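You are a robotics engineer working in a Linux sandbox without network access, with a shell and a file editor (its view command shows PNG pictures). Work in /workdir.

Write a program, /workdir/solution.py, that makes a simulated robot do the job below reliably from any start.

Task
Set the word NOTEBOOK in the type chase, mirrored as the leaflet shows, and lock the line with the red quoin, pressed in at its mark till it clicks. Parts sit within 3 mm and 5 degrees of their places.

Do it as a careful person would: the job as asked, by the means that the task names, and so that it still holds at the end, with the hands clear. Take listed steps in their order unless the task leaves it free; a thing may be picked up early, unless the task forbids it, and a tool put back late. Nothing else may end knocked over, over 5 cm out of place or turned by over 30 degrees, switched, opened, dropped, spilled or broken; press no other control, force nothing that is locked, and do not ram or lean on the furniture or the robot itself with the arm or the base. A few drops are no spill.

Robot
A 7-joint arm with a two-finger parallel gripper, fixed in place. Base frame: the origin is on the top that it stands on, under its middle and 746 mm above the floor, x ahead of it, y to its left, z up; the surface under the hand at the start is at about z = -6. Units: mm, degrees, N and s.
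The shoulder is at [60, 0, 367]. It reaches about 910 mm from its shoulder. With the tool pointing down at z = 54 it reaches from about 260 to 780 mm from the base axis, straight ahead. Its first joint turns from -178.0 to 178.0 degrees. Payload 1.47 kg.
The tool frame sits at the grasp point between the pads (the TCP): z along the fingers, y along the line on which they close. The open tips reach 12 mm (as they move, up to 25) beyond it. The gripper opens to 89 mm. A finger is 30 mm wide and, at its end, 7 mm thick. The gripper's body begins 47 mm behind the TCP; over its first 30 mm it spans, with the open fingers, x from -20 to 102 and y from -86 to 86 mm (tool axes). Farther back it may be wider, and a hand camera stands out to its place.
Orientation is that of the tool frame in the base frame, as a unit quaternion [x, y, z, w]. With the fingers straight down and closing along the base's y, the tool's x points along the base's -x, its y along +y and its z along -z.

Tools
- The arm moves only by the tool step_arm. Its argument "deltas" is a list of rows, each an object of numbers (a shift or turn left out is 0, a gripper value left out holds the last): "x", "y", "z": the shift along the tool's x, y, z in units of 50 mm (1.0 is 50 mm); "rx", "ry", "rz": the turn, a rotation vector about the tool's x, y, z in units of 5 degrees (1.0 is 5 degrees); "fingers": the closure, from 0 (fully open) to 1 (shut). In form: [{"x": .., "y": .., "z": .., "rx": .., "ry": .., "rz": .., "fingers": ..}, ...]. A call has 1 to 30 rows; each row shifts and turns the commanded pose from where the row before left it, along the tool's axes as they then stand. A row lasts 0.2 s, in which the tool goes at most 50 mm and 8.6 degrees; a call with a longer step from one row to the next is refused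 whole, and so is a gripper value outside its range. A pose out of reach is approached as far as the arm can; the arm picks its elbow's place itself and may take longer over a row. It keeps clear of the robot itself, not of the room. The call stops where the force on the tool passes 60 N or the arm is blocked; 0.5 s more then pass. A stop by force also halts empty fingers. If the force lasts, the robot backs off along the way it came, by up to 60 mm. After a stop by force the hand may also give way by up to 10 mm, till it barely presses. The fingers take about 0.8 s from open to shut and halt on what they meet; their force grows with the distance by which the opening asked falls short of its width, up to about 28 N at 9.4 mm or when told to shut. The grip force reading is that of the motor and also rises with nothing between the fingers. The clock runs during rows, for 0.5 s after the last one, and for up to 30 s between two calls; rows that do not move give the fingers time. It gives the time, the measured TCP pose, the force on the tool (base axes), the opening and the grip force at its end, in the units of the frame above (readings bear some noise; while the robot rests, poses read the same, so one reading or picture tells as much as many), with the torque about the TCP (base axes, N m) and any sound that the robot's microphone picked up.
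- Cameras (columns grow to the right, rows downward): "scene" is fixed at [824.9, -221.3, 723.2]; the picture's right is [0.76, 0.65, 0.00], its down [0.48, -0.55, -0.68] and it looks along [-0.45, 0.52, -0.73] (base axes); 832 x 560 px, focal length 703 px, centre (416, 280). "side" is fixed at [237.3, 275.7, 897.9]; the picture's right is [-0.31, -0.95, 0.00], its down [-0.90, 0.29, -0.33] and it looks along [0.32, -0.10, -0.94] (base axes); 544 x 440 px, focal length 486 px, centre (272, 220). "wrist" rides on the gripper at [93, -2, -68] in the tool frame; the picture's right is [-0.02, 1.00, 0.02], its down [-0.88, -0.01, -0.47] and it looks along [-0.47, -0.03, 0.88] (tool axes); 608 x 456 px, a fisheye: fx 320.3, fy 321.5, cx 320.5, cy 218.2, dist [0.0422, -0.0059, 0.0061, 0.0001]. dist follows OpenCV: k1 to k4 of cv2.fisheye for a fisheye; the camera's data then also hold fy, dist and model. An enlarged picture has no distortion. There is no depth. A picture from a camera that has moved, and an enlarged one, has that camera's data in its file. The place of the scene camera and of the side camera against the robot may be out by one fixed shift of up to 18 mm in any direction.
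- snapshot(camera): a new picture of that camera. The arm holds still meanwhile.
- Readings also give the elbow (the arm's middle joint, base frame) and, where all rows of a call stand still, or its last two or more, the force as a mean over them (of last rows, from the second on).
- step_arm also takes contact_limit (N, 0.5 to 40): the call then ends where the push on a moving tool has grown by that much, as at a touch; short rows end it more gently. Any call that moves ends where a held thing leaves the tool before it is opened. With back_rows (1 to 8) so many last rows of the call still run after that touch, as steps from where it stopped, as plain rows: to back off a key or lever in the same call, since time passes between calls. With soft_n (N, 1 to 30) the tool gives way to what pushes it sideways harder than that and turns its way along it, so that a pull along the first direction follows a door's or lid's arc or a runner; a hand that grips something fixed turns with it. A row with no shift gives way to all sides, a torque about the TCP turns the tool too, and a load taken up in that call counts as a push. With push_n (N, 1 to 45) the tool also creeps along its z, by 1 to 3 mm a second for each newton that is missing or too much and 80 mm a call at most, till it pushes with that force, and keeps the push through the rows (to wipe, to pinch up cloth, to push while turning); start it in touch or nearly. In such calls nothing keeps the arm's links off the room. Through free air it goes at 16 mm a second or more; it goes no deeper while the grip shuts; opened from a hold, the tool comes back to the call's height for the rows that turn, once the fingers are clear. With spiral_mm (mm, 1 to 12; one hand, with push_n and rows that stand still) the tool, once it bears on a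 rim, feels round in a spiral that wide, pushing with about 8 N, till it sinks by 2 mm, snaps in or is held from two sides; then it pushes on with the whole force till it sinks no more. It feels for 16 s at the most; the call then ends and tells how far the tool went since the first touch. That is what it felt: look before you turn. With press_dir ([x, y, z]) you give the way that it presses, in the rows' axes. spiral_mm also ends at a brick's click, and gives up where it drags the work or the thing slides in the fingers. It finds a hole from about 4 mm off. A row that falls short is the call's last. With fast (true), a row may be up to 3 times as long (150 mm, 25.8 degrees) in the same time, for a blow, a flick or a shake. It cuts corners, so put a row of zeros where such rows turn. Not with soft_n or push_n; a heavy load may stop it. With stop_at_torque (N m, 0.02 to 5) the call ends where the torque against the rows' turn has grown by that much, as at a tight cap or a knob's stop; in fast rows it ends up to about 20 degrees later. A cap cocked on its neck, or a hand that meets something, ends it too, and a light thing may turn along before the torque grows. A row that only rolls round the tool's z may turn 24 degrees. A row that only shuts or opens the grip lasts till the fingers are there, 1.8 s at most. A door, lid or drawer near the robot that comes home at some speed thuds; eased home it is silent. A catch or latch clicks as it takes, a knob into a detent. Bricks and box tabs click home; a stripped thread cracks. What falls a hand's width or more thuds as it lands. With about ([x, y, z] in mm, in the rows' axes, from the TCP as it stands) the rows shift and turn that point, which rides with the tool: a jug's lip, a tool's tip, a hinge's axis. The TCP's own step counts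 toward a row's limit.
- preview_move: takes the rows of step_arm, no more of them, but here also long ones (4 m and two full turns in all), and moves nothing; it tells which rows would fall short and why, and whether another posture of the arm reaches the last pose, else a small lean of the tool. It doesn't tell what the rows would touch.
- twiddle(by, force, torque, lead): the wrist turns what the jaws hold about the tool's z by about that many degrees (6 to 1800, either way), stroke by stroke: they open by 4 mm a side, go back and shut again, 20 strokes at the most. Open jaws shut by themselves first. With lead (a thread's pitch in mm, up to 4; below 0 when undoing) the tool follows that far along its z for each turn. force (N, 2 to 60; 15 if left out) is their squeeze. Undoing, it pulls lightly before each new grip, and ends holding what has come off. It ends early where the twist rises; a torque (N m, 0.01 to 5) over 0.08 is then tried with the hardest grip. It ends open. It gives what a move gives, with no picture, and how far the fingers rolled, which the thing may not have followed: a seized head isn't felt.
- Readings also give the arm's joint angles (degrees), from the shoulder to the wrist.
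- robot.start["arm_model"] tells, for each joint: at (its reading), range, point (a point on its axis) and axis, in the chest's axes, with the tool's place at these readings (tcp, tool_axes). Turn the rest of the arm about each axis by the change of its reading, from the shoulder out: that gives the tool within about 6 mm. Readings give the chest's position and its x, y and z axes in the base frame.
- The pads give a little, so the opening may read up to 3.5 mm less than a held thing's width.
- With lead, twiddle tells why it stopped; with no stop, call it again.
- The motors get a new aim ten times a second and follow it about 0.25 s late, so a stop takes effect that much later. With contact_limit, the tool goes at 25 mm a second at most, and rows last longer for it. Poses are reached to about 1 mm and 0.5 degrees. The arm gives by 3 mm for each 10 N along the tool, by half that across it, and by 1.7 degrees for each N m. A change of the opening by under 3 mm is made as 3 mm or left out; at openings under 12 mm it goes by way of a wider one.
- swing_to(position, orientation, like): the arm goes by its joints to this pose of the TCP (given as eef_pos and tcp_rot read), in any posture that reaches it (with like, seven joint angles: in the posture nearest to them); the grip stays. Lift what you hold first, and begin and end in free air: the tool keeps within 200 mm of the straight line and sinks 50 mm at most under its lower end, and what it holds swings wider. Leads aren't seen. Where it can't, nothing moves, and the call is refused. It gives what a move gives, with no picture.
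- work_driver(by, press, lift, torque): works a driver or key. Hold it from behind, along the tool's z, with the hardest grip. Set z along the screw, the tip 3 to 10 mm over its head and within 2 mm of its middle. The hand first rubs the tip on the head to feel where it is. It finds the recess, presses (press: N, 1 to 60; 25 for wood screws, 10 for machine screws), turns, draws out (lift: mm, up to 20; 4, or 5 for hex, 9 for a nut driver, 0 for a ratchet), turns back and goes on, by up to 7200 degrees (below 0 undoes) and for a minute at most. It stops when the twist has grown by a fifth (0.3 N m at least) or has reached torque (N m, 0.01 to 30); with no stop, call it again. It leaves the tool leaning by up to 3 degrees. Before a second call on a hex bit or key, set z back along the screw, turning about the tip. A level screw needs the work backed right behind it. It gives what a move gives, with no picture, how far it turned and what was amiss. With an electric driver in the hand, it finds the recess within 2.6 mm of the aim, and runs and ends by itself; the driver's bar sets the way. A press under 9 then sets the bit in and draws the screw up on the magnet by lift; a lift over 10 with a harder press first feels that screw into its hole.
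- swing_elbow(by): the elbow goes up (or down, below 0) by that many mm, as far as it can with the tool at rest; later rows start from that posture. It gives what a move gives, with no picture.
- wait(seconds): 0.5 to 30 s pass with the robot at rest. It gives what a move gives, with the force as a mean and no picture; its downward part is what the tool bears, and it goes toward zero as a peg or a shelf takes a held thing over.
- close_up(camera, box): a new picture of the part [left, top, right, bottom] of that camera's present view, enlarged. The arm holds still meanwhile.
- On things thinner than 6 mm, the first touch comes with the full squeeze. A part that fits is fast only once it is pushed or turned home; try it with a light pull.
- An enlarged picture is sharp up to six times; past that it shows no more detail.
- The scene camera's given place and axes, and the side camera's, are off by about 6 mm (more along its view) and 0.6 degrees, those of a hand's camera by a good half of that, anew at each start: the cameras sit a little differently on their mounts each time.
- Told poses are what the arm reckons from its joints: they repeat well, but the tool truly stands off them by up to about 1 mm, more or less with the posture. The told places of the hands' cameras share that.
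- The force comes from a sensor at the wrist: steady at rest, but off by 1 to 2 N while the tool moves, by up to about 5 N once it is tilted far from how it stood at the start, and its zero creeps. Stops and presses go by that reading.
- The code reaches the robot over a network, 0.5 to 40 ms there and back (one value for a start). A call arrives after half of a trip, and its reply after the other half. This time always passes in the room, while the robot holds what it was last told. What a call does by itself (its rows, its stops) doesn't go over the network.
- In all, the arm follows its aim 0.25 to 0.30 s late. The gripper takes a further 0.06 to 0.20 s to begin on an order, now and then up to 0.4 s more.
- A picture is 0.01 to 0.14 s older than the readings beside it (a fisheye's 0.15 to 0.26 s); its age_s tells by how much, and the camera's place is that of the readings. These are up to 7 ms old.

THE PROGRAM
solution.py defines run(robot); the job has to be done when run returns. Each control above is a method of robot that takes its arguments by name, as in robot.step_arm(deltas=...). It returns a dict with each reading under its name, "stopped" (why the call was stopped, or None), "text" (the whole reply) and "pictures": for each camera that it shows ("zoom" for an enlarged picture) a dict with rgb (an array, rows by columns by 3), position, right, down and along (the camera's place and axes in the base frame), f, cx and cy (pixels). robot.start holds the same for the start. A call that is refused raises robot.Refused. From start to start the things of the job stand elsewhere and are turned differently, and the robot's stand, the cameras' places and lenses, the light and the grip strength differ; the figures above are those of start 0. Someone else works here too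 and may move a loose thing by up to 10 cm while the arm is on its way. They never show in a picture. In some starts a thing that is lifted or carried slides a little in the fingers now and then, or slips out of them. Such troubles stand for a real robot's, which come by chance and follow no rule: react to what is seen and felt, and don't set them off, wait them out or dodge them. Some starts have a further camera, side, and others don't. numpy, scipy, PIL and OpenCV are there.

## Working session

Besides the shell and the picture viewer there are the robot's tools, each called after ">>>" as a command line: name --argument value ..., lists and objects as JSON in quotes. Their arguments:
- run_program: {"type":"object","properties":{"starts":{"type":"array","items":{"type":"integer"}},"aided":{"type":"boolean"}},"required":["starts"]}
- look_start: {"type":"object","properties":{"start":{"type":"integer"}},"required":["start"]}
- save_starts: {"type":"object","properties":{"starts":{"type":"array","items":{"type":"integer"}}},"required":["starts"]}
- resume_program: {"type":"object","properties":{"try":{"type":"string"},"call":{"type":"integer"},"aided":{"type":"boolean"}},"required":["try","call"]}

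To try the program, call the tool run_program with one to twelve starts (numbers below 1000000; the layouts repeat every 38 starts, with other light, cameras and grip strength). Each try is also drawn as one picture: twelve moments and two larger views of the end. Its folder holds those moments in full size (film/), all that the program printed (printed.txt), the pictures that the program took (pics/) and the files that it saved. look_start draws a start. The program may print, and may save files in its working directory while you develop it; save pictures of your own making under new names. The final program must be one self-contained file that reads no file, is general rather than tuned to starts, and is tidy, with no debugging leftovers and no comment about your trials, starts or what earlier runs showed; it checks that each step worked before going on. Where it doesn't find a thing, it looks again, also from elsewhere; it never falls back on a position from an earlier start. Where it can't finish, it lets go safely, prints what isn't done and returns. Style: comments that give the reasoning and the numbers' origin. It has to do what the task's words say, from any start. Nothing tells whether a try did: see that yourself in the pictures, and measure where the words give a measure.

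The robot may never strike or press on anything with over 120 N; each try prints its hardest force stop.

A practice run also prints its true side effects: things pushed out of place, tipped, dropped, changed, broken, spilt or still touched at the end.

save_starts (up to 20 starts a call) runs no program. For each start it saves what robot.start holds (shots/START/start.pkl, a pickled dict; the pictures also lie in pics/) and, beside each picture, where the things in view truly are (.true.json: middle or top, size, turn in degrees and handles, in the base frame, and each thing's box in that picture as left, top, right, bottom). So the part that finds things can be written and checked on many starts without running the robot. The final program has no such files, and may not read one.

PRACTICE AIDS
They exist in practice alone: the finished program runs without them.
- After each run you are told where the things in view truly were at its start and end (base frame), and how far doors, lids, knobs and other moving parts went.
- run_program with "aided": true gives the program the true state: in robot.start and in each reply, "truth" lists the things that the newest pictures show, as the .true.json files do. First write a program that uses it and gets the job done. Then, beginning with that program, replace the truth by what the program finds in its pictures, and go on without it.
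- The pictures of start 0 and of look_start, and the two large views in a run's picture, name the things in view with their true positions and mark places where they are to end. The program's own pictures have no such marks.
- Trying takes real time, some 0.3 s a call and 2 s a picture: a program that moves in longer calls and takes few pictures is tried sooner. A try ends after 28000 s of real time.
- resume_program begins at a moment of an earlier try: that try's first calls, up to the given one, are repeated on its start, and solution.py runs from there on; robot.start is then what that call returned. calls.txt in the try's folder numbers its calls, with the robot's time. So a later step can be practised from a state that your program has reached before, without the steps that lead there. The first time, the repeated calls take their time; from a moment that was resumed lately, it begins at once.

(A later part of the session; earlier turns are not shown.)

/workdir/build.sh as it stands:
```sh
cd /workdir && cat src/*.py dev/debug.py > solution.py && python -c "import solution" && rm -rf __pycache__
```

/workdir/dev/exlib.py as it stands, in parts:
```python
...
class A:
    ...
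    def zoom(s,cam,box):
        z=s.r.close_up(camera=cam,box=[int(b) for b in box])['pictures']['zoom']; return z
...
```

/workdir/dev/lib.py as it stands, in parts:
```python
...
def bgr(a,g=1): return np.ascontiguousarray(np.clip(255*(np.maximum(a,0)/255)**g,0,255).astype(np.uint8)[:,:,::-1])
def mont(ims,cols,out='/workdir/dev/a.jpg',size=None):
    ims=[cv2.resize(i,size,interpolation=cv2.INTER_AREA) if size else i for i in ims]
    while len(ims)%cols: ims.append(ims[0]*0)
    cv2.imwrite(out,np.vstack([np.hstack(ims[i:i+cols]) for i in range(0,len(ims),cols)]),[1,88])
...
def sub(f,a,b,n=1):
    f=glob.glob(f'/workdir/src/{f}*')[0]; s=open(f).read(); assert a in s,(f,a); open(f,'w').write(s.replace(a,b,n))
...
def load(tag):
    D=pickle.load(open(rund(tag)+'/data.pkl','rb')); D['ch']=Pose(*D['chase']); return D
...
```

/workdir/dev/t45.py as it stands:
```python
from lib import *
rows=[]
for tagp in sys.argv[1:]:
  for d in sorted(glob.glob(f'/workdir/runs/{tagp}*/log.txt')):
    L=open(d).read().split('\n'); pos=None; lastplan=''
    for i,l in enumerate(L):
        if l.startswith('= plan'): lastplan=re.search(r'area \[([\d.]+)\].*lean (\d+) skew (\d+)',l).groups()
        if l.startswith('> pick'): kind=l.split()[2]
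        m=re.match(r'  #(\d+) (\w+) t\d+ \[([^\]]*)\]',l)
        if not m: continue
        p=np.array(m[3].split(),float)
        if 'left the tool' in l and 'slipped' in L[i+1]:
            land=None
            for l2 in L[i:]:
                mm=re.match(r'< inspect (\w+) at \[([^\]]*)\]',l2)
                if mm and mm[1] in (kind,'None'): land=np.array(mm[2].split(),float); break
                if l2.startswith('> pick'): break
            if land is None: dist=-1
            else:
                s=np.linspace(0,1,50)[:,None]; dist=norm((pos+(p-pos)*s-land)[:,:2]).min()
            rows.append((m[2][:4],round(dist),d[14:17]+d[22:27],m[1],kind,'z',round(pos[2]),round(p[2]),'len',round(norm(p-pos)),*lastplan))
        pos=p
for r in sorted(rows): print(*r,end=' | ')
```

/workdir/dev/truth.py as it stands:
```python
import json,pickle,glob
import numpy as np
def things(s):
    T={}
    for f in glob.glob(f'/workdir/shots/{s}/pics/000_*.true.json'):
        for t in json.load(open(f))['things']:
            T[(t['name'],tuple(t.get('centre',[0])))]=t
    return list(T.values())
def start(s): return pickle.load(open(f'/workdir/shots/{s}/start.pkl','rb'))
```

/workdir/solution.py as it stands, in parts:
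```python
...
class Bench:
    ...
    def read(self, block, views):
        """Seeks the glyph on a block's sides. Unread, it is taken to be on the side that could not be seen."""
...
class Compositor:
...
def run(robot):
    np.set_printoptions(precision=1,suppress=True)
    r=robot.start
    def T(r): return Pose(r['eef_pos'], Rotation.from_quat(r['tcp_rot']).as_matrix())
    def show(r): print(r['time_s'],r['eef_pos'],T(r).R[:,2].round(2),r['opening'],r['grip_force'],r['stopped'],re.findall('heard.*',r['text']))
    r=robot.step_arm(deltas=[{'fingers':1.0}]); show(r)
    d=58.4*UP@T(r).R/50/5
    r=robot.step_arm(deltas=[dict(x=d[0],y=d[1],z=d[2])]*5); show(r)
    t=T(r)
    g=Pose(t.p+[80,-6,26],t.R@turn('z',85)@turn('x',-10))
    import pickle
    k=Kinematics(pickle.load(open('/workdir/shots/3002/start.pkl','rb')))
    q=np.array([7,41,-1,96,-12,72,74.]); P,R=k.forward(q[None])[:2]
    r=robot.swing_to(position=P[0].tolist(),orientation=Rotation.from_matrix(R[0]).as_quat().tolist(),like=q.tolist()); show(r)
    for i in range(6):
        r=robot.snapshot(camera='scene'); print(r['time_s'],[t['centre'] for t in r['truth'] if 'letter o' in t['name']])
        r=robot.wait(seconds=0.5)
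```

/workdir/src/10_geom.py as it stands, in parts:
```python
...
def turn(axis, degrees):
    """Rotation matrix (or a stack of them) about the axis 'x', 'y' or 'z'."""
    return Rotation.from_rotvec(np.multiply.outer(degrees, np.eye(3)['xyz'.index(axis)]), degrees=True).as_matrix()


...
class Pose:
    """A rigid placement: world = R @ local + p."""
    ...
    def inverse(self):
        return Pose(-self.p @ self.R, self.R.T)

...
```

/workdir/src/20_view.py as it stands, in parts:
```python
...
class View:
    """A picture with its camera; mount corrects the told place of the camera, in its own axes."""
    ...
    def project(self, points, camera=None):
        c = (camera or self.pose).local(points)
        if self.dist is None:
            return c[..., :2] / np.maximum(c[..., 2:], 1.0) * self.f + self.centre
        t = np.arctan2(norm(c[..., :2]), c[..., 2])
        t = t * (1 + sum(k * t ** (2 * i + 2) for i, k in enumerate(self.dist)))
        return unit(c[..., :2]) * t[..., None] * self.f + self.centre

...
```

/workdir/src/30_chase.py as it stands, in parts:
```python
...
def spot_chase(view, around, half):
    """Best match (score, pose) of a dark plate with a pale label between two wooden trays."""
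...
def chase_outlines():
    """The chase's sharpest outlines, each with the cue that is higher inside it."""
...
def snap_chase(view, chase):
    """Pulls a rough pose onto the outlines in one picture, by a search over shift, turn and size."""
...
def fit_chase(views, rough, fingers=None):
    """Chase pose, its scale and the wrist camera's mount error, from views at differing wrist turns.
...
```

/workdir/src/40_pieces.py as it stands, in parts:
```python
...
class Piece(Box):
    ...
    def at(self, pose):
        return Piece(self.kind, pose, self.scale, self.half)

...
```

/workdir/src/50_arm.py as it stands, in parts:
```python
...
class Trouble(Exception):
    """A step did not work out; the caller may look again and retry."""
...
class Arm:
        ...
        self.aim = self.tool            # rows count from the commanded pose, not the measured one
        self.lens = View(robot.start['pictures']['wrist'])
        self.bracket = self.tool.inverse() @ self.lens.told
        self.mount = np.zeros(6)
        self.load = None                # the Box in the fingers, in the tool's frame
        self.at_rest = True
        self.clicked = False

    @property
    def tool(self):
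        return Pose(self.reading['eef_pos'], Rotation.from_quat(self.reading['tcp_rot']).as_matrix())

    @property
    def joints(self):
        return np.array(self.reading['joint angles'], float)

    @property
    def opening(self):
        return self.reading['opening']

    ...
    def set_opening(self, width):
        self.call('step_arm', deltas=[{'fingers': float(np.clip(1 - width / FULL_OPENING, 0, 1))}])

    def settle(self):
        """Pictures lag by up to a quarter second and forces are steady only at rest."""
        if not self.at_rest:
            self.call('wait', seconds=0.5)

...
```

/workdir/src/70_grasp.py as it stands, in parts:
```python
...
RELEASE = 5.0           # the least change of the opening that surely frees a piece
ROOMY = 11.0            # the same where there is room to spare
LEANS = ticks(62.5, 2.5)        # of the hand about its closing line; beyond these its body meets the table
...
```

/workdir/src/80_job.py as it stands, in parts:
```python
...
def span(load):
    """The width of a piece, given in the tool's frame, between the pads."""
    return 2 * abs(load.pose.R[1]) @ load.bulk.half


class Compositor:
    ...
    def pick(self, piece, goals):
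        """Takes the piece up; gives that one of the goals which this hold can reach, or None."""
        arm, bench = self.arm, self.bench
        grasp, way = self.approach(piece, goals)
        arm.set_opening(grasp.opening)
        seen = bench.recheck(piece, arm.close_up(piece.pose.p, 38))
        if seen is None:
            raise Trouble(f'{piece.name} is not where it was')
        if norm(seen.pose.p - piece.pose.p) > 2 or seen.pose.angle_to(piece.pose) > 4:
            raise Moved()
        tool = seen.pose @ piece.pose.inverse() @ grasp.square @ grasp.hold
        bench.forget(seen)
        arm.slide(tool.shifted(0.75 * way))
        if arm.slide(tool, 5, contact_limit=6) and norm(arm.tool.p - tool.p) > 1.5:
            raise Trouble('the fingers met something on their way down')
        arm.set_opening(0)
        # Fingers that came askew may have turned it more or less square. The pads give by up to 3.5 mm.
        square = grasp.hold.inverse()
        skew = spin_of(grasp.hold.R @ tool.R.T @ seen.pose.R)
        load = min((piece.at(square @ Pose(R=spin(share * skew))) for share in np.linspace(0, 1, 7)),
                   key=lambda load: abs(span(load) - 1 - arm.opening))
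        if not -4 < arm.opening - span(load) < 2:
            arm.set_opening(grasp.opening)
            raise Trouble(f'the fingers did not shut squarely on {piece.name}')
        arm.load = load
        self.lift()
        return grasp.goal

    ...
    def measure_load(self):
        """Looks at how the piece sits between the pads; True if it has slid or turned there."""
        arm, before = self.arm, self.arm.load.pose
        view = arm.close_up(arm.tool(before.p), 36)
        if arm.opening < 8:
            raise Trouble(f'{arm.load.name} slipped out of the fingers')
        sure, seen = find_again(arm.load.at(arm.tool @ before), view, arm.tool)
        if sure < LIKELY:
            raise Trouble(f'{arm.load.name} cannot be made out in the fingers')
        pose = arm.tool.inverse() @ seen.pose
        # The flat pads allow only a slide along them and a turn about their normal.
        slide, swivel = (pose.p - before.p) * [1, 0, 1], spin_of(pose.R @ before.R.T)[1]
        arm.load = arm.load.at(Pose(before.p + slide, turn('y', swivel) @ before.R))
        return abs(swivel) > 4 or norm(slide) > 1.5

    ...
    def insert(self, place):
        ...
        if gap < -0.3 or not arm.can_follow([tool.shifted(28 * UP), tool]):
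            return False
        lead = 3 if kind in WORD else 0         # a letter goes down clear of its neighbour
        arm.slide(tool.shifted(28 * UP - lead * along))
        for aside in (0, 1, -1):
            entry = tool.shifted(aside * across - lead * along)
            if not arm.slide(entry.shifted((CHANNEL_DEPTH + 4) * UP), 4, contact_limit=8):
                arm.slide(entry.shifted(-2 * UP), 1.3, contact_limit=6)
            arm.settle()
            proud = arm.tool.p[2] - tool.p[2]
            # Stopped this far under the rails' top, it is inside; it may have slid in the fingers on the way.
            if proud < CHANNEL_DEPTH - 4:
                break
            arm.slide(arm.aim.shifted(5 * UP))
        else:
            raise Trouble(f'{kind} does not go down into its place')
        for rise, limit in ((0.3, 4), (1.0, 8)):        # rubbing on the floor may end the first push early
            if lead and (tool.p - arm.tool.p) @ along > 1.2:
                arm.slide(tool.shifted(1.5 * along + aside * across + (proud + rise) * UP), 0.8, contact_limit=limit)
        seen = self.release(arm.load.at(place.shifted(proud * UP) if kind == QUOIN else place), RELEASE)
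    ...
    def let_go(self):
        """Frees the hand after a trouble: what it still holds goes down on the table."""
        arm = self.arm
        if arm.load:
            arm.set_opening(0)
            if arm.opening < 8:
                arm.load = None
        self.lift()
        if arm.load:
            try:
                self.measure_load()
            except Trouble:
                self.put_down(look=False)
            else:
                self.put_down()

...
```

>>> resume_program --try "023_start3002" --call 342 --aided true

```text
start 3002: the program crashed; ended at 430 s after 4 calls; force stops 0; side effects: none; picture: runs/025_start3002/film.png
truly, at the start (base frame, mm): letter n type middle [479.0, 286.0, 6.0], turned 69.0 degrees; letter o type middle [545.0, 275.0, 6.0], turned 60.0 degrees; letter t type middle [716.0, 198.0, 16.0], turned -84.0 degrees; letter e type middle [203.0, 208.0, 16.0], turned -5.0 degrees; letter b type middle [283.0, 337.0, 6.0], turned 158.0 degrees; letter o type middle [669.0, 330.0, 6.0], turned 16.0 degrees; letter o type middle [552.0, 213.0, 17.0], turned -168.0 degrees; letter k type middle [229.0, 168.0, 16.0], turned -106.0 degrees; locking quoin middle [393.0, 320.0, 3.0], turned -171.0 degrees; leaflet middle [506.0, 480.0, 119.0], turned -5.0 degrees; letter d type middle [304.0, 262.0, 16.0], turned -5.0 degrees; letter l type middle [298.0, 199.0, 15.0], turned -5.0 degrees; letter a type middle [209.0, 271.0, 15.0], turned -5.0 degrees
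truly, at the end (base frame, mm): letter n type middle [535.0, 178.0, 29.0], turned -5.0 degrees; letter o type middle [516.0, 180.0, 29.0], turned -5.0 degrees; letter t type middle [499.0, 182.0, 29.0], turned -5.0 degrees; letter e type middle [484.0, 183.0, 29.0], turned -5.0 degrees; letter b type middle [468.0, 184.0, 29.0], turned -5.0 degrees; letter o type middle [669.0, 330.0, 6.0], turned 16.0 degrees; letter o type middle [422.0, -173.0, 4.0], turned -5.0 degrees; letter k type middle [229.0, 168.0, 16.0], turned -106.0 degrees; locking quoin middle [393.0, 320.0, 3.0], turned -171.0 degrees; letter p type middle [679.0, 163.0, 16.0], turned -5.0 degrees; letter l type middle [298.0, 199.0, 15.0], turned -5.0 degrees; letter d type middle [304.0, 262.0, 16.0], turned -5.0 degrees; letter a type middle [209.0, 271.0, 15.0], turned -5.0 degrees
425.9 [461.4, 11.8, 27.4] [-0.6  0.3 -0.8] 22.1 28.3 None []
427.4 [460.5, 11.8, 85.4] [-0.6  0.3 -0.8] 22.1 28.1 None []
429.7 [535.4, 4.6, 107.8] [-0.4 -0.3 -0.9] 0.0 21.4 the held thing left the tool; the commanded pose is now the measured one []
Traceback (most recent call last):
  File "solution.py", line 1966, in run
    r=robot.snapshot(camera='scene'); print(r['time_s'],[t['centre'] for t in r['truth'] if 'letter o' in t['name']])
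                                            ~^^^^^^^^^^
KeyError: 'time_s'
```

```bash
cd /workdir; python - <<'E'
s=open('solution.py').read()
s=s.replace("r=robot.step_arm(deltas=[{'fingers':1.0}]); show(r)","r=robot.step_arm(deltas=[{'fingers':1-19.5/89}]); show(r)")
s=s.replace("print(r['time_s'],[t['centre']","print([t['centre']").replace("for i in range(6):\n        r=robot.snap","for i in range(3):\n        r=robot.snap")
open('solution.py','w').write(s)
E
```

```text
(no output)
```

>>> resume_program --try "023_start3002" --call 342 --aided true

```text
start 3002: the program ran to its end; ended at 433 s after 9 calls; force stops 0; side effects: type o3 is still touched; picture: runs/026_start3002/film.png
truly, at the start (base frame, mm): letter n type middle [479.0, 286.0, 6.0], turned 69.0 degrees; letter o type middle [545.0, 275.0, 6.0], turned 60.0 degrees; letter t type middle [716.0, 198.0, 16.0], turned -84.0 degrees; letter e type middle [203.0, 208.0, 16.0], turned -5.0 degrees; letter b type middle [283.0, 337.0, 6.0], turned 158.0 degrees; letter o type middle [669.0, 330.0, 6.0], turned 16.0 degrees; letter o type middle [552.0, 213.0, 17.0], turned -168.0 degrees; letter k type middle [229.0, 168.0, 16.0], turned -106.0 degrees; locking quoin middle [393.0, 320.0, 3.0], turned -171.0 degrees; leaflet middle [506.0, 480.0, 119.0], turned -5.0 degrees; letter d type middle [304.0, 262.0, 16.0], turned -5.0 degrees; letter l type middle [298.0, 199.0, 15.0], turned -5.0 degrees; letter a type middle [209.0, 271.0, 15.0], turned -5.0 degrees
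truly, at the end (base frame, mm): letter n type middle [535.0, 178.0, 29.0], turned -5.0 degrees; letter o type middle [516.0, 180.0, 29.0], turned -5.0 degrees; letter t type middle [499.0, 182.0, 29.0], turned -5.0 degrees; letter e type middle [484.0, 183.0, 29.0], turned -5.0 degrees; letter b type middle [468.0, 184.0, 29.0], turned -5.0 degrees; letter o type middle [669.0, 330.0, 6.0], turned 16.0 degrees; letter o type middle [526.0, -7.0, 85.0], turned -93.0 degrees; letter k type middle [229.0, 168.0, 16.0], turned -106.0 degrees; locking quoin middle [393.0, 320.0, 3.0], turned -171.0 degrees; letter p type middle [679.0, 163.0, 16.0], turned -5.0 degrees; letter l type middle [298.0, 199.0, 15.0], turned -5.0 degrees; letter d type middle [304.0, 262.0, 16.0], turned -5.0 degrees; letter a type middle [209.0, 271.0, 15.0], turned -5.0 degrees
426.6 [461.4, 11.8, 27.4] [-0.6  0.3 -0.8] 22.1 17.0 None []
428.2 [460.6, 11.6, 85.6] [-0.6  0.3 -0.8] 22.1 16.8 None []
430.1 [535.0, 4.2, 107.4] [-0.5 -0.3 -0.9] 22.1 16.0 None []
[[516.0, 180.0, 29.0], [669.0, 330.0, 6.0], [526.0, -7.0, 85.0]]
[[516.0, 180.0, 29.0], [669.0, 330.0, 6.0], [526.0, -7.0, 85.0]]
[[516.0, 180.0, 29.0], [669.0, 330.0, 6.0], [526.0, -7.0, 85.0]]
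```

```bash
cd /workdir/dev; cat > e5.py <<'E'
from lib import *
sub('70','''ROOMY = 11.0 ''','''SQUEEZE = 4.0           # asked under its width; jaws told to shut would shoot a slipping piece away like a pip
ROOMY = 11.0 ''')
s=open('/workdir/src/70_grasp.py').read().split('\n')
i=[k for k,l in enumerate(s) if l.startswith('SQUEEZE')][0]; s[i],s[i+1]=s[i+1],s[i]; open('/workdir/src/70_grasp.py','w').write('\n'.join(s))
sub('50','''    @property
    def force(self):
        return np.array(self.reading['wrist_force'], float)
''','''    @property
    def gripping(self):
        return self.reading['grip_force'] > 4 and self.opening > 8
''')
sub('80','''        arm.set_opening(0)
        # Fingers that came askew may have turned it more or less square. The pads give by up to 3.5 mm.
        square = grasp.hold.inverse()
''','''        square = grasp.hold.inverse()
        arm.set_opening(span(piece.at(square)) - SQUEEZE)
        # Fingers that came askew may have turned it more or less square. The pads give by up to 3.5 mm.
''')
sub('80','''        if not -4 < arm.opening - span(load) < 2:''','''        if not (arm.gripping and -4 < arm.opening - span(load) < 2):''')
sub('80','''        if arm.opening < 8:
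            raise Trouble(f'{arm.load.name} slipped''','''        if not arm.gripping:
            raise Trouble(f'{arm.load.name} slipped''')
sub('80','''        if arm.load:
            arm.set_opening(0)
            if arm.opening < 8:
                arm.load = None
''','''        arm.settle()
        if not arm.gripping:
            arm.load = None
''')
E
python e5.py; cd ..; grep -n "\.force\b" src/*.py; sh build.sh; sed -n 3,10p src/70_grasp.py
```

```text
HOVER = 50.0            # from this far above a piece the camera sees it, and swings clear all pieces
RELEASE = 5.0           # the least change of the opening that surely frees a piece
ROOMY = 11.0            # the same where there is room to spare
SQUEEZE = 4.0           # asked under its width; jaws told to shut would shoot a slipping piece away like a pip
LEANS = ticks(62.5, 2.5)        # of the hand about its closing line; beyond these its body meets the table


def risk(gap):
```

>>> run_program --starts '[3001,3002,3008,3009,2022,2001,151,148,2034,3010,3011,3012]' --aided true

```text
start 3001: the program ran to its end; ended at 877 s after 707 calls; force stops 0; side effects: none; picture: runs/027_start3001/film.png
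truly, at the start (base frame, mm): letter n type middle [472.0, -29.0, 6.0], turned -83.0 degrees; letter o type middle [656.0, -99.0, 6.0], turned -15.0 degrees; letter t type middle [663.0, -277.0, 2.0], turned 63.0 degrees; letter e type middle [194.0, 81.0, 16.0], turned -39.0 degrees; letter b type middle [324.0, 178.0, 6.0], turned -42.0 degrees; letter o type middle [705.0, -225.0, 4.0], turned 176.0 degrees; letter o type middle [501.0, -137.0, 17.0], turned 80.0 degrees; letter k type middle [248.0, 78.0, 16.0], turned -24.0 degrees; locking quoin middle [414.0, 17.0, 2.0], turned -60.0 degrees; leaflet middle [579.0, 135.0, 128.0], turned -39.0 degrees; letter a type middle [235.0, 130.0, 16.0], turned -39.0 degrees; letter d type middle [309.0, 69.0, 15.0], turned -39.0 degrees; letter l type middle [268.0, 20.0, 15.0], turned -39.0 degrees
truly, at the end (base frame, mm): letter n type middle [453.0, -129.0, 29.0], turned -39.0 degrees; letter o type middle [388.0, -76.0, 29.0], turned -39.0 degrees; letter t type middle [425.0, -107.0, 29.0], turned -39.0 degrees; letter e type middle [413.0, -97.0, 29.0], turned -39.0 degrees; letter b type middle [401.0, -87.0, 29.0], turned -39.0 degrees; letter o type middle [372.0, -64.0, 29.0], turned -39.0 degrees; letter o type middle [439.0, -118.0, 29.0], turned -39.0 degrees; letter k type middle [358.0, -51.0, 29.0], turned -39.0 degrees; locking quoin middle [344.0, -40.0, 36.0], turned 141.0 degrees; letter d type middle [309.0, 69.0, 15.0], turned -39.0 degrees; letter l type middle [268.0, 20.0, 15.0], turned -39.0 degrees; leaflet middle [579.0, 135.0, 128.0], turned -39.0 degrees; letter p type middle [563.0, -223.0, 16.0], turned -39.0 degrees; letter a type middle [235.0, 130.0, 16.0], turned -39.0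 degrees
Looking again: T slipped out of the fingers.
Looking again: B slipped out of the fingers.
Looking again: quoin is not where it was.
NOTEBOOK is set and the quoin has clicked home.

start 3002: the program ran to its end; ended at 785 s after 628 calls; force stops 0; side effects: none; picture: runs/027_start3002/film.png
truly, at the start (base frame, mm): letter n type middle [479.0, 286.0, 6.0], turned 69.0 degrees; letter o type middle [545.0, 275.0, 6.0], turned 60.0 degrees; letter t type middle [716.0, 198.0, 16.0], turned -84.0 degrees; letter e type middle [203.0, 208.0, 16.0], turned -5.0 degrees; letter b type middle [283.0, 337.0, 6.0], turned 158.0 degrees; letter o type middle [669.0, 330.0, 6.0], turned 16.0 degrees; letter o type middle [552.0, 213.0, 17.0], turned -168.0 degrees; letter k type middle [229.0, 168.0, 16.0], turned -106.0 degrees; locking quoin middle [393.0, 320.0, 3.0], turned -171.0 degrees; leaflet middle [506.0, 480.0, 119.0], turned -5.0 degrees; letter d type middle [304.0, 262.0, 16.0], turned -5.0 degrees; letter l type middle [298.0, 199.0, 15.0], turned -5.0 degrees; letter a type middle [209.0, 271.0, 15.0], turned -5.0 degrees
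truly, at the end (base frame, mm): letter n type middle [535.0, 178.0, 29.0], turned -5.0 degrees; letter o type middle [517.0, 180.0, 29.0], turned -5.0 degrees; letter t type middle [499.0, 181.0, 29.0], turned -5.0 degrees; letter e type middle [484.0, 183.0, 29.0], turned -5.0 degrees; letter b type middle [468.0, 184.0, 29.0], turned -5.0 degrees; letter o type middle [431.0, 188.0, 29.0], turned -5.0 degrees; letter o type middle [451.0, 187.0, 29.0], turned 175.0 degrees; letter k type middle [413.0, 189.0, 29.0], turned -5.0 degrees; locking quoin middle [394.0, 191.0, 36.0], turned 175.0 degrees; letter l type middle [298.0, 199.0, 15.0], turned -5.0 degrees; letter d type middle [304.0, 262.0, 16.0], turned -5.0 degrees; letter a type middle [209.0, 271.0, 15.0], turned -5.0 degrees; letter p type middle [679.0, 163.0, 16.0], turned -5.0 degrees; leaflet middle [506.0, 480.0, 119.0], turned -5.0 degrees
Looking again: N slipped out of the fingers.
Looking again: B slipped out of the fingers.
Looking again: O slipped out of the fingers.
NOTEBOOK is set and the quoin has clicked home.

start 3008: the program ran to its end; ended at 612 s after 480 calls; force stops 0; side effects: none; picture: runs/027_start3008/film.png
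truly, at the start (base frame, mm): letter n type middle [639.0, 167.0, 13.0], turned -49.0 degrees; letter o type middle [606.0, 269.0, 3.0], turned 97.0 degrees; letter t type middle [783.0, 114.0, 13.0], turned 23.0 degrees; letter e type middle [231.0, 147.0, 13.0], turned -3.0 degrees; letter b type middle [298.0, 266.0, 0.0], turned 42.0 degrees; letter o type middle [838.0, 286.0, 3.0], turned 35.0 degrees; letter o type middle [670.0, 88.0, 13.0], turned -80.0 degrees; letter k type middle [275.0, 172.0, 13.0], turned 11.0 degrees; locking quoin middle [402.0, 238.0, 0.0], turned -101.0 degrees; letter l type middle [326.0, 142.0, 14.0], turned -3.0 degrees; letter d type middle [330.0, 206.0, 14.0], turned -3.0 degrees; letter p type middle [708.0, 120.0, 13.0], turned -3.0 degrees; letter a type middle [234.0, 211.0, 13.0], turned -3.0 degrees
truly, at the end (base frame, mm): letter n type middle [558.0, 130.0, 24.0], turned -3.0 degrees; letter o type middle [541.0, 131.0, 24.0], turned 177.0 degrees; letter t type middle [525.0, 132.0, 24.0], turned -3.0 degrees; letter e type middle [511.0, 133.0, 24.0], turned -3.0 degrees; letter b type middle [497.0, 134.0, 24.0], turned -3.0 degrees; letter o type middle [463.0, 136.0, 24.0], turned -3.0 degrees; letter o type middle [480.0, 135.0, 24.0], turned 177.0 degrees; letter k type middle [445.0, 137.0, 24.0], turned -3.0 degrees; locking quoin middle [429.0, 138.0, 30.0], turned 177.0 degrees; letter d type middle [330.0, 206.0, 14.0], turned -3.0 degrees; letter l type middle [326.0, 142.0, 14.0], turned -3.0 degrees; leaflet middle [502.0, 424.0, 132.0], turned -3.0 degrees; letter p type middle [708.0, 120.0, 13.0], turned -3.0 degrees; letter a type middle [234.0, 211.0, 13.0], turned -3.0 degrees
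Looking again: quoin slipped out of the fingers.
Looking again: a swing ended early: the held thing left the tool; the commanded pose is now the measured one.
NOTEBOOK is set and the quoin has clicked home.

start 3009: the program ran to its end; ended at 823 s after 660 calls; force stops 0; side effects: none; picture: runs/027_start3009/film.png
truly, at the start (base frame, mm): letter n type middle [453.0, 312.0, 6.0], turned 78.0 degrees; letter o type middle [631.0, 309.0, 6.0], turned -133.0 degrees; letter t type middle [673.0, 5.0, 6.0], turned 146.0 degrees; letter e type middle [217.0, 135.0, 16.0], turned 4.0 degrees; letter b type middle [245.0, 275.0, 6.0], turned 157.0 degrees; letter o type middle [738.0, 270.0, 16.0], turned -15.0 degrees; letter o type middle [474.0, 226.0, 6.0], turned 78.0 degrees; letter k type middle [266.0, 109.0, 16.0], turned -134.0 degrees; locking quoin middle [385.0, 210.0, 3.0], turned -10.0 degrees; leaflet middle [449.0, 451.0, 122.0], turned 6.0 degrees; letter d type middle [309.0, 206.0, 17.0], turned 4.0 degrees; letter l type middle [310.0, 143.0, 18.0], turned 10.0 degrees; letter a type middle [213.0, 199.0, 17.0], turned 4.0 degrees
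truly, at the end (base frame, mm): letter n type middle [543.0, 160.0, 27.0], turned 4.0 degrees; letter o type middle [467.0, 155.0, 27.0], turned -176.0 degrees; letter t type middle [510.0, 158.0, 27.0], turned 4.0 degrees; letter e type middle [497.0, 156.0, 27.0], turned 4.0 degrees; letter b type middle [483.0, 156.0, 27.0], turned 4.0 degrees; letter o type middle [450.0, 154.0, 27.0], turned -176.0 degrees; letter o type middle [526.0, 159.0, 27.0], turned -176.0 degrees; letter k type middle [433.0, 153.0, 27.0], turned 4.0 degrees; locking quoin middle [416.0, 151.0, 33.0], turned -176.0 degrees; letter l type middle [310.0, 143.0, 18.0], turned 10.0 degrees; letter d type middle [309.0, 206.0, 17.0], turned 4.0 degrees; letter a type middle [213.0, 199.0, 17.0], turned 4.0 degrees; leaflet middle [449.0, 451.0, 122.0], turned 6.0 degrees; letter p type middle [694.0, 168.0, 18.0], turned 4.0 degrees
Looking again: E slipped out of the fingers.
Looking again: K slipped out of the fingers.
Looking again: K slipped out of the fingers.
NOTEBOOK is set and the quoin has clicked home.

start 2022: the program ran to its end; ended at 979 s after 787 calls; force stops 0; side effects: none; picture: runs/027_start2022/film.png
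truly, at the start (base frame, mm): letter n type middle [453.0, 251.0, 11.0], turned 100.0 degrees; letter o type middle [665.0, 195.0, 21.0], turned -2.0 degrees; letter t type middle [712.0, 129.0, 21.0], turned -2.0 degrees; letter e type middle [186.0, 144.0, 21.0], turned -2.0 degrees; letter b type middle [232.0, 177.0, 21.0], turned 132.0 degrees; letter o type middle [728.0, 358.0, 11.0], turned -61.0 degrees; letter o type middle [601.0, 96.0, 21.0], turned -163.0 degrees; letter k type middle [212.0, 86.0, 10.0], turned -39.0 degrees; locking quoin middle [515.0, 291.0, 8.0], turned 73.0 degrees; letter l type middle [282.0, 141.0, 20.0], turned -2.0 degrees; letter d type middle [284.0, 205.0, 20.0], turned -2.0 degrees; letter a type middle [188.0, 208.0, 21.0], turned -2.0 degrees; leaflet middle [467.0, 426.0, 126.0], turned -1.0 degrees; letter p type middle [664.0, 131.0, 21.0], turned -2.0 degrees
truly, at the end (base frame, mm): letter n type middle [522.0, 136.0, 35.0], turned -2.0 degrees; letter o type middle [434.0, 139.0, 35.0], turned -2.0 degrees; letter t type middle [485.0, 138.0, 35.0], turned -2.0 degrees; letter e type middle [469.0, 138.0, 35.0], turned -2.0 degrees; letter b type middle [453.0, 139.0, 35.0], turned -2.0 degrees; letter o type middle [414.0, 139.0, 35.0], turned 178.0 degrees; letter o type middle [503.0, 137.0, 35.0], turned 178.0 degrees; letter k type middle [394.0, 140.0, 35.0], turned -1.0 degrees; locking quoin middle [375.0, 141.0, 42.0], turned -1.0 degrees; letter l type middle [282.0, 141.0, 20.0], turned -2.0 degrees; letter d type middle [284.0, 205.0, 20.0], turned -2.0 degrees; letter a type middle [188.0, 208.0, 21.0], turned -2.0 degrees; leaflet middle [467.0, 426.0, 126.0], turned -1.0 degrees; letter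 p type middle [664.0, 131.0, 21.0], turned -2.0 degrees
Looking again: T slipped out of the fingers.
Looking again: T slipped out of the fingers.
Looking again: O slipped out of the fingers.
Looking again: O slipped out of the fingers.
Looking again: quoin slipped out of the fingers.
NOTEBOOK is set and the quoin has clicked home.

start 2001: the program ran to its end; ended at 621 s after 491 calls; force stops 0; side effects: none; picture: runs/027_start2001/film.png
truly, at the start (base frame, mm): letter n type middle [490.0, 437.0, 9.0], turned 112.0 degrees; letter o type middle [572.0, 376.0, 19.0], turned 4.0 degrees; letter t type middle [548.0, 228.0, 9.0], turned 33.0 degrees; letter e type middle [260.0, 103.0, 9.0], turned -56.0 degrees; letter b type middle [128.0, 367.0, 19.0], turned 102.0 degrees; letter o type middle [643.0, 406.0, 19.0], turned 45.0 degrees; letter o type middle [374.0, 344.0, 19.0], turned -60.0 degrees; letter k type middle [162.0, 308.0, 19.0], turned 1.0 degrees; locking quoin middle [295.0, 426.0, 6.0], turned -15.0 degrees; letter p type middle [576.0, 312.0, 19.0], turned 4.0 degrees; letter l type middle [196.0, 283.0, 19.0], turned 4.0 degrees; letter d type middle [191.0, 347.0, 19.0], turned 4.0 degrees; leaflet middle [371.0, 580.0, 134.0], turned 0.0 degrees
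truly, at the end (base frame, mm): letter n type middle [431.0, 303.0, 32.0], turned -176.0 degrees; letter o type middle [348.0, 296.0, 32.0], turned 5.0 degrees; letter t type middle [396.0, 301.0, 32.0], turned 4.0 degrees; letter e type middle [381.0, 300.0, 32.0], turned 4.0 degrees; letter b type middle [366.0, 298.0, 32.0], turned 5.0 degrees; letter o type middle [329.0, 295.0, 32.0], turned 5.0 degrees; letter o type middle [413.0, 302.0, 32.0], turned 4.0 degrees; letter k type middle [311.0, 294.0, 32.0], turned 5.0 degrees; locking quoin middle [293.0, 293.0, 38.0], turned 4.0 degrees; letter l type middle [196.0, 283.0, 19.0], turned 4.0 degrees; letter p type middle [576.0, 312.0, 19.0], turned 4.0 degrees; letter d type middle [191.0, 347.0, 19.0], turned 4.0 degrees; letter a type middle [95.0, 339.0, 20.0], turned 4.0 degrees; leaflet middle [371.0, 580.0, 134.0], turned 0.0 degrees
Looking again: B slipped out of the fingers.
NOTEBOOK is set and the quoin has clicked home.

start 151: the program ran to its end; ended at 845 s after 674 calls; force stops 0; side effects: none; picture: runs/027_start151/film.png
truly, at the start (base frame, mm): letter n type middle [472.0, -29.0, 6.0], turned -83.0 degrees; letter o type middle [656.0, -99.0, 6.0], turned -15.0 degrees; letter t type middle [663.0, -291.0, 2.0], turned -138.0 degrees; letter e type middle [194.0, 81.0, 16.0], turned -39.0 degrees; letter b type middle [324.0, 178.0, 6.0], turned -42.0 degrees; letter o type middle [692.0, -230.0, 4.0], turned 89.0 degrees; letter o type middle [501.0, -137.0, 17.0], turned 80.0 degrees; letter k type middle [248.0, 78.0, 16.0], turned -24.0 degrees; locking quoin middle [414.0, 17.0, 2.0], turned -60.0 degrees; leaflet middle [579.0, 135.0, 128.0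], turned -39.0 degrees; letter d type middle [309.0, 69.0, 15.0], turned -39.0 degrees; letter a type middle [235.0, 130.0, 16.0], turned -39.0 degrees; letter l type middle [268.0, 20.0, 15.0], turned -39.0 degrees
truly, at the end (base frame, mm): letter n type middle [453.0, -130.0, 29.0], turned -39.0 degrees; letter o type middle [388.0, -76.0, 29.0], turned -39.0 degrees; letter t type middle [425.0, -107.0, 29.0], turned -39.0 degrees; letter e type middle [413.0, -97.0, 29.0], turned -39.0 degrees; letter b type middle [402.0, -87.0, 29.0], turned -39.0 degrees; letter o type middle [373.0, -63.0, 29.0], turned -39.0 degrees; letter o type middle [439.0, -118.0, 29.0], turned -39.0 degrees; letter k type middle [358.0, -51.0, 29.0], turned -39.0 degrees; locking quoin middle [344.0, -40.0, 36.0], turned 141.0 degrees; letter d type middle [309.0, 69.0, 15.0], turned -39.0 degrees; letter l type middle [268.0, 20.0, 15.0], turned -39.0 degrees; leaflet middle [579.0, 135.0, 128.0], turned -39.0 degrees; letter p type middle [563.0, -223.0, 16.0], turned -39.0 degrees; letter a type middle [235.0, 130.0, 16.0], turned -39.0 degrees
Looking again: E slipped out of the fingers.
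Looking again: E slipped out of the fingers.
NOTEBOOK is set and the quoin has clicked home.

start 148: the program ran to its end; ended at 785 s after 609 calls; force stops 0; side effects: none; picture: runs/027_start148/film.png
truly, at the start (base frame, mm): letter n type middle [598.0, 446.0, 2.0], turned 113.0 degrees; letter o type middle [609.0, 424.0, 0.0], turned 123.0 degrees; letter t type middle [251.0, 319.0, 12.0], turned 97.0 degrees; letter e type middle [207.0, 280.0, 12.0], turned 3.0 degrees; letter b type middle [347.0, 450.0, 2.0], turned -140.0 degrees; letter o type middle [707.0, 397.0, 12.0], turned 134.0 degrees; letter o type middle [594.0, 294.0, 8.0], turned -122.0 degrees; letter k type middle [733.0, 269.0, 12.0], turned 151.0 degrees; locking quoin middle [557.0, 378.0, -1.0], turned -115.0 degrees; letter a type middle [204.0, 344.0, 12.0], turned 3.0 degrees; letter d type middle [300.0, 348.0, 12.0], turned 3.0 degrees; letter l type middle [305.0, 284.0, 11.0], turned -1.0 degrees; leaflet middle [422.0, 582.0, 113.0], turned 0.0 degrees
truly, at the end (base frame, mm): letter n type middle [538.0, 297.0, 25.0], turned -177.0 degrees; letter o type middle [437.0, 293.0, 25.0], turned -177.0 degrees; letter t type middle [503.0, 296.0, 25.0], turned 3.0 degrees; letter e type middle [488.0, 295.0, 25.0], turned 3.0 degrees; letter b type middle [473.0, 294.0, 25.0], turned 3.0 degrees; letter o type middle [455.0, 294.0, 25.0], turned 3.0 degrees; letter o type middle [520.0, 296.0, 25.0], turned -177.0 degrees; letter k type middle [418.0, 292.0, 25.0], turned 3.0 degrees; locking quoin middle [400.0, 291.0, 31.0], turned -177.0 degrees; letter l type middle [305.0, 284.0, 11.0], turned -1.0 degrees; letter d type middle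 [300.0, 348.0, 12.0], turned 3.0 degrees; letter a type middle [204.0, 344.0, 12.0], turned 3.0 degrees; leaflet middle [422.0, 582.0, 113.0], turned 0.0 degrees; letter p type middle [686.0, 301.0, 12.0], turned 5.0 degrees
Looking again: a block slipped out of the fingers.
Looking again: quoin slipped out of the fingers.
NOTEBOOK is set and the quoin has clicked home.

start 2034: the program ran to its end; ended at 752 s after 606 calls; force stops 0; side effects: none; picture: runs/027_start2034/film.png
truly, at the start (base frame, mm): letter n type middle [516.0, -268.0, 13.0], turned -44.0 degrees; letter o type middle [601.0, -263.0, 1.0], turned -69.0 degrees; letter t type middle [402.0, -431.0, 3.0], turned 42.0 degrees; letter e type middle [164.0, -131.0, 3.0], turned 89.0 degrees; letter b type middle [305.0, 60.0, 3.0], turned -108.0 degrees; letter o type middle [510.0, -486.0, 3.0], turned -7.0 degrees; letter o type middle [431.0, -307.0, 13.0], turned 45.0 degrees; letter k type middle [173.0, -90.0, 1.0], turned -105.0 degrees; locking quoin middle [487.0, -194.0, 0.0], turned 108.0 degrees; letter l type middle [242.0, -66.0, 14.0], turned -47.0 degrees; letter p type middle [500.0, -347.0, 14.0], turned -47.0 degrees; letter d type middle [289.0, -22.0, 13.0], turned -47.0 degrees; letter a type middle [224.0, 48.0, 14.0], turned -47.0 degrees; leaflet middle [517.0, 25.0, 118.0], turned -52.0 degrees
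truly, at the end (base frame, mm): letter n type middle [400.0, -234.0, 24.0], turned -47.0 degrees; letter o type middle [348.0, -178.0, 24.0], turned -47.0 degrees; letter t type middle [377.0, -210.0, 24.0], turned -47.0 degrees; letter e type middle [368.0, -200.0, 24.0], turned -47.0 degrees; letter b type middle [359.0, -190.0, 24.0], turned -47.0 degrees; letter o type middle [336.0, -165.0, 24.0], turned -47.0 degrees; letter o type middle [388.0, -222.0, 24.0], turned 133.0 degrees; letter k type middle [324.0, -153.0, 24.0], turned -47.0 degrees; locking quoin middle [313.0, -140.0, 30.0], turned -47.0 degrees; leaflet middle [517.0, 25.0, 118.0], turned -52.0 degrees; letter d type middle [289.0, -22.0, 13.0], turned -47.0 degrees; letter l type middle [242.0, -66.0, 14.0], turned -47.0 degrees; letter p type middle [500.0, -347.0, 14.0], turned -47.0 degrees; letter a type middle [224.0, 48.0, 14.0], turned -47.0 degrees
Looking again: the fingers did not shut squarely on T.
NOTEBOOK is set and the quoin has clicked home.

start 3010: the program ran to its end; ended at 26 s after 22 calls; force stops 0; side effects: none; picture: runs/027_start3010/film.png
truly, at the start (base frame, mm): letter n type middle [453.0, 251.0, 11.0], turned 100.0 degrees; letter o type middle [665.0, 195.0, 21.0], turned -2.0 degrees; letter t type middle [712.0, 129.0, 21.0], turned -2.0 degrees; letter e type middle [186.0, 144.0, 21.0], turned -2.0 degrees; letter b type middle [232.0, 177.0, 21.0], turned 132.0 degrees; letter o type middle [728.0, 358.0, 11.0], turned -61.0 degrees; letter o type middle [601.0, 96.0, 21.0], turned -163.0 degrees; letter k type middle [213.0, 83.0, 10.0], turned -31.0 degrees; locking quoin middle [515.0, 291.0, 8.0], turned 73.0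 degrees; leaflet middle [467.0, 426.0, 126.0], turned -1.0 degrees; letter d type middle [284.0, 205.0, 20.0], turned -2.0 degrees; letter l type middle [282.0, 141.0, 20.0], turned -2.0 degrees; letter a type middle [188.0, 208.0, 21.0], turned -2.0 degrees; letter p type middle [664.0, 131.0, 21.0], turned -2.0 degrees
truly, at the end (base frame, mm): letter n type middle [453.0, 251.0, 11.0], turned 100.0 degrees; letter o type middle [665.0, 195.0, 21.0], turned -2.0 degrees; letter t type middle [712.0, 129.0, 21.0], turned -2.0 degrees; letter e type middle [186.0, 144.0, 21.0], turned -2.0 degrees; letter b type middle [232.0, 177.0, 21.0], turned 132.0 degrees; letter o type middle [728.0, 358.0, 11.0], turned -61.0 degrees; letter o type middle [601.0, 96.0, 21.0], turned -163.0 degrees; letter k type middle [213.0, 83.0, 10.0], turned -31.0 degrees; locking quoin middle [515.0, 291.0, 8.0], turned 73.0 degrees
Gave up: the chase was not found. Not done: N, O, T, E, B, O, O, K, quoin, pressing the quoin home.

start 3011: the program ran to its end; ended at 1165 s after 949 calls; force stops 0; side effects: none; picture: runs/027_start3011/film.png
truly, at the start (base frame, mm): letter n type middle [486.0, -239.0, 12.0], turned 141.0 degrees; letter o type middle [601.0, -314.0, 12.0], turned -42.0 degrees; letter t type middle [618.0, -446.0, 1.0], turned -133.0 degrees; letter e type middle [240.0, -43.0, 12.0], turned -48.0 degrees; letter b type middle [392.0, -5.0, 2.0], turned 10.0 degrees; letter o type middle [603.0, -364.0, 12.0], turned -60.0 degrees; letter o type middle [377.0, -305.0, 2.0], turned -159.0 degrees; letter k type middle [218.0, -97.0, 12.0], turned -167.0 degrees; locking quoin middle [517.0, -162.0, -1.0], turned 92.0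 degrees; leaflet middle [551.0, 32.0, 117.0], turned -41.0 degrees; letter d type middle [315.0, -60.0, 12.0], turned -42.0 degrees; letter l type middle [275.0, -109.0, 13.0], turned -51.0 degrees; letter a type middle [243.0, 4.0, 13.0], turned -42.0 degrees; letter p type middle [558.0, -361.0, 13.0], turned -42.0 degrees
truly, at the end (base frame, mm): letter n type middle [448.0, -262.0, 24.0], turned 138.0 degrees; letter o type middle [388.0, -208.0, 24.0], turned -42.0 degrees; letter t type middle [423.0, -239.0, 24.0], turned -42.0 degrees; letter e type middle [412.0, -229.0, 24.0], turned -42.0 degrees; letter b type middle [401.0, -220.0, 24.0], turned -42.0 degrees; letter o type middle [375.0, -196.0, 24.0], turned 138.0 degrees; letter o type middle [435.0, -250.0, 24.0], turned 138.0 degrees; letter k type middle [362.0, -184.0, 24.0], turned -42.0 degrees; locking quoin middle [348.0, -173.0, 30.0], turned 138.0 degrees; letter l type middle [275.0, -109.0, 13.0], turned -51.0 degrees; letter d type middle [315.0, -60.0, 12.0], turned -42.0 degrees; leaflet middle [551.0, 32.0, 117.0], turned -41.0 degrees; letter a type middle [243.0, 4.0, 13.0], turned -42.0 degrees; letter p type middle [558.0, -361.0, 13.0], turned -42.0 degrees
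Looking again: E slipped out of the fingers.
Looking again: no way to grip E.
Looking again: no way to grip E.
Looking again: B is not where it was.
Looking again: B slipped out of the fingers.
Looking again: K slipped out of the fingers.
Looking again: K slipped out of the fingers.
NOTEBOOK is set and the quoin has clicked home.

start 3012: the program ran to its end; ended at 653 s after 497 calls; force stops 0; side effects: none; picture: runs/027_start3012/film.png
truly, at the start (base frame, mm): letter n type middle [631.0, 410.0, 12.0], turned 101.0 degrees; letter o type middle [679.0, 288.0, 22.0], turned 31.0 degrees; letter t type middle [726.0, 122.0, 8.0], turned -98.0 degrees; letter e type middle [217.0, 142.0, 12.0], turned -133.0 degrees; letter b type middle [246.0, 281.0, 22.0], turned -3.0 degrees; letter o type middle [768.0, 199.0, 10.0], turned 147.0 degrees; letter o type middle [623.0, 196.0, 22.0], turned -3.0 degrees; letter k type middle [242.0, 218.0, 22.0], turned -3.0 degrees; locking quoin middle [445.0, 295.0, 8.0], turned 145.0 degrees; letter l type middle [290.0, 215.0, 22.0], turned -3.0 degrees; letter d type middle [293.0, 279.0, 21.0], turned -3.0 degrees; letter a type middle [198.0, 284.0, 21.0], turned -3.0 degrees; leaflet middle [399.0, 438.0, 126.0], turned -7.0 degrees; letter p type middle [673.0, 193.0, 22.0], turned 9.0 degrees
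truly, at the end (base frame, mm): letter n type middle [529.0, 203.0, 36.0], turned 177.0 degrees; letter o type middle [442.0, 208.0, 36.0], turned 177.0 degrees; letter t type middle [492.0, 206.0, 36.0], turned -3.0 degrees; letter e type middle [477.0, 206.0, 36.0], turned -3.0 degrees; letter b type middle [461.0, 207.0, 36.0], turned -3.0 degrees; letter o type middle [422.0, 209.0, 36.0], turned -3.0 degrees; letter o type middle [510.0, 205.0, 36.0], turned -3.0 degrees; letter k type middle [403.0, 210.0, 36.0], turned -3.0 degrees; locking quoin middle [384.0, 212.0, 42.0], turned 177.0 degrees; letter l type middle [290.0, 215.0, 22.0], turned -3.0 degrees; letter d type middle [293.0, 279.0, 21.0], turned -3.0 degrees; leaflet middle [399.0, 438.0, 126.0], turned -7.0 degrees; letter a type middle [198.0, 284.0, 21.0], turned -3.0 degrees; letter p type middle [673.0, 193.0, 22.0], turned 9.0 degrees
NOTEBOOK is set and the quoin has clicked home.
```

```bash
cd /workdir/dev; python t45.py 027 | tr '|' '\n' | awk '{printf "%s:%s(%s) ", $1,$2,$12}'; echo; cat ../runs/027_start3010/log.txt | cut -c1-150 | head -30; ls ../runs/027_start3010/pics
```

```text
step:-1(40) step:4(0) step:8(9) step:13(0) step:13(45) step:14(0) step:15(0) step:16(1) step:19(0) step:41(0) step:71(0) step:93(0) swin:3(0) swin:6(0) swin:9(0) swin:9(0) swin:17(0) swin:23(5) swin:36(23) swin:49(35) swin:53(0) swin:199(10) :() 
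  #1 step_ t1 [358.3 297.4 339.9] F[0.  0.1 0.1] o88.8 g0.0    
> find_chase
  #2 swing t5 [489.5 106.5 372. ] F[-0.3 -0.2  0.4] o88.8 g0.2    [  21.   -3.  -11.  112.    8.   76. -124.]
  #3 wait t6 [489.5 106.4 372. ] F[-0.2 -0.1  0.3] o88.8 g0.0    
  #4 pic
  #5 swing t8 [512.8  82.3 371.6] F[-0.4  0.2  0.5] o88.8 g0.0    [  19.    1.  -13.  107.    9.   77. -128.]
  #6 wait t9 [513.5  81.9 371.5] F[-0.3  0.   0.4] o88.8 g0.1    
  #7 pic
  #8 swing t11 [498.3  97.2 371.5] F[-0.3 -0.1  0.4] o88.8 g0.1    [  20.   -1.  -12.  110.    8.   76. -126.]
  #9 wait t12 [498.6  96.9 371.4] F[-0.3 -0.1  0.4] o88.8 g0.1    
  #10 pic
  #11 swing t14 [476.2 -67.9 371.9] F[-0.3 -0.1  0.4] o88.8 g0.0    [ -12.   -6.   -2.  116.    9.   76. -124.]
  #12 wait t15 [476.4 -67.7 371.9] F[-0.3 -0.1  0.3] o88.8 g0.1    
  #13 pic
  #14 swing t17 [420.6 207.4 371.4] F[-0.1 -0.2  0.4] o88.8 g0.0    [  24.  -10.    1.  120.   10.   73. -110.]
  #15 wait t18 [421.  207.2 371.3] F[-0.1 -0.2  0.4] o88.8 g0.0    
  #16 pic
  #17 swing t22 [ 335.9 -323.8  372. ] F[-0.2  0.   0.3] o88.8 g0.0    [ -50.   -7.   -4.  117.    9.   74. -117.]
  #18 wait t24 [ 336.2 -323.1  372.1] F[-0.1  0.   0.3] o88.8 g0.0    
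  #19 pic
  #20 swing t26 [ 133.3 -454.5  371.9] F[ 0.  -0.2  0.1] o88.8 g0.1    [ -64.    1.  -22.  108.    9.   76. -124.]
  #21 wait t26 [ 134.5 -454.3  372.1] F[-0.1  0.1  0.2] o88.8 g0.0    
  #22 pic
! TROUBLE in find_chase Trouble('the chase was not found')
> let_go
real 44 cpu 7
000_scene.json
000_scene.png
000_side.json
000_side.png
000_wrist.json
000_wrist.png
005_zoom.json
005_zoom.png
008_zoom.json
008_zoom.png
012_zoom.json
012_zoom.png
015_zoom.json
015_zoom.png
019_zoom.json
019_zoom.png
023_zoom.json
023_zoom.png
026_zoom.json
026_zoom.png
```

>>> save_starts --starts '[3010,3011]'

```text
shots/3010: start.pkl, pics/000_scene.true.json, pics/000_wrist.true.json, pics/000_side.true.json
shots/3011: start.pkl, pics/000_scene.true.json, pics/000_wrist.true.json, pics/000_side.true.json
```

```bash
cd /workdir/dev; cat > t46.py <<'E'
from lib import *
def pv(f):
    j=json.load(open(f[:-3]+'json')); j['rgb']=cv2.imread(f)[:,:,::-1]; return j
if __name__=='__main__':
  ims=[]
  for f in sorted(glob.glob('/workdir/runs/027_start3010/pics/*zoom.png'))[:5]:
    j=pv(f)
    if not ims: print({k:v for k,v in j.items() if k!='rgb'})
    v=View(j); under=np.r_[v.pose.p[:2],0]
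    s,r=spot_chase(v,under,160); print(round(s,2),r.p,r.yaw,end=' ')
    im=bgr(v.rgb)
    for pose in (r,r@Pose(R=turn('z',180))):
        v=View(j); sn=snap_chase(v,pose); o=fit_chase([v],pose); print('|',sn[0].p.round(),round(sn[1],2),round(o[1],3),round(o[3],2),end=' ')
        if pose is r:
            for P,_,_ in chase_outlines():
                for x in v.project(o[0](P*o[1])).round().astype(int): im[x[1],x[0]]=(255,0,0)
    print(); c=v.project(r.p).astype(int); ims.append(cv2.resize(im[max(c[1]-130,0):c[1]+130,max(c[0]-130,0):c[0]+130],(520,520),interpolation=cv2.INTER_NEAREST))
  mont(ims[:2],2)
E
python t46.py
```

```text
{'position': [437.7, 157.4, 450.0], 'right': [0.7752, 0.6299, 0.047], 'down': [0.5755, -0.735, 0.3584], 'along': [0.2603, -0.2508, -0.9324], 'f': 366.9, 'cx': 339.2, 'cy': 436.4, 'age_s': 0.178}
0.44 [449.7 209.4  27.4] 180.0 | [456. 208.  27.] 0.88 0.898 0.23 | [435. 200.  27.] 1.1 1.05 0.16 
0.43 [449.8 213.   27.4] 180.0 | [435. 207.  27.] 0.88 0.89 0.23 | [465. 201.  27.] 1.08 1.142 0.2 
0.44 [447.  211.8  27.4] 180.0 | [453. 207.  27.] 0.88 0.876 0.22 | [459. 201.  27.] 1.12 1.19 0.2 
0.37 [453.6 148.1  27.4] -5.999999999999998 | [446. 146.  27.] 1.1 1.093 1.0 | [446. 144.  27.] 1.1 1.096 0.52 
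0.53 [449.3 202.7  27.4] 180.0 | [464. 218.  27.] 1.1 1.099 0.22 | [434. 188.  27.] 1.12 0.867 0.36 
```

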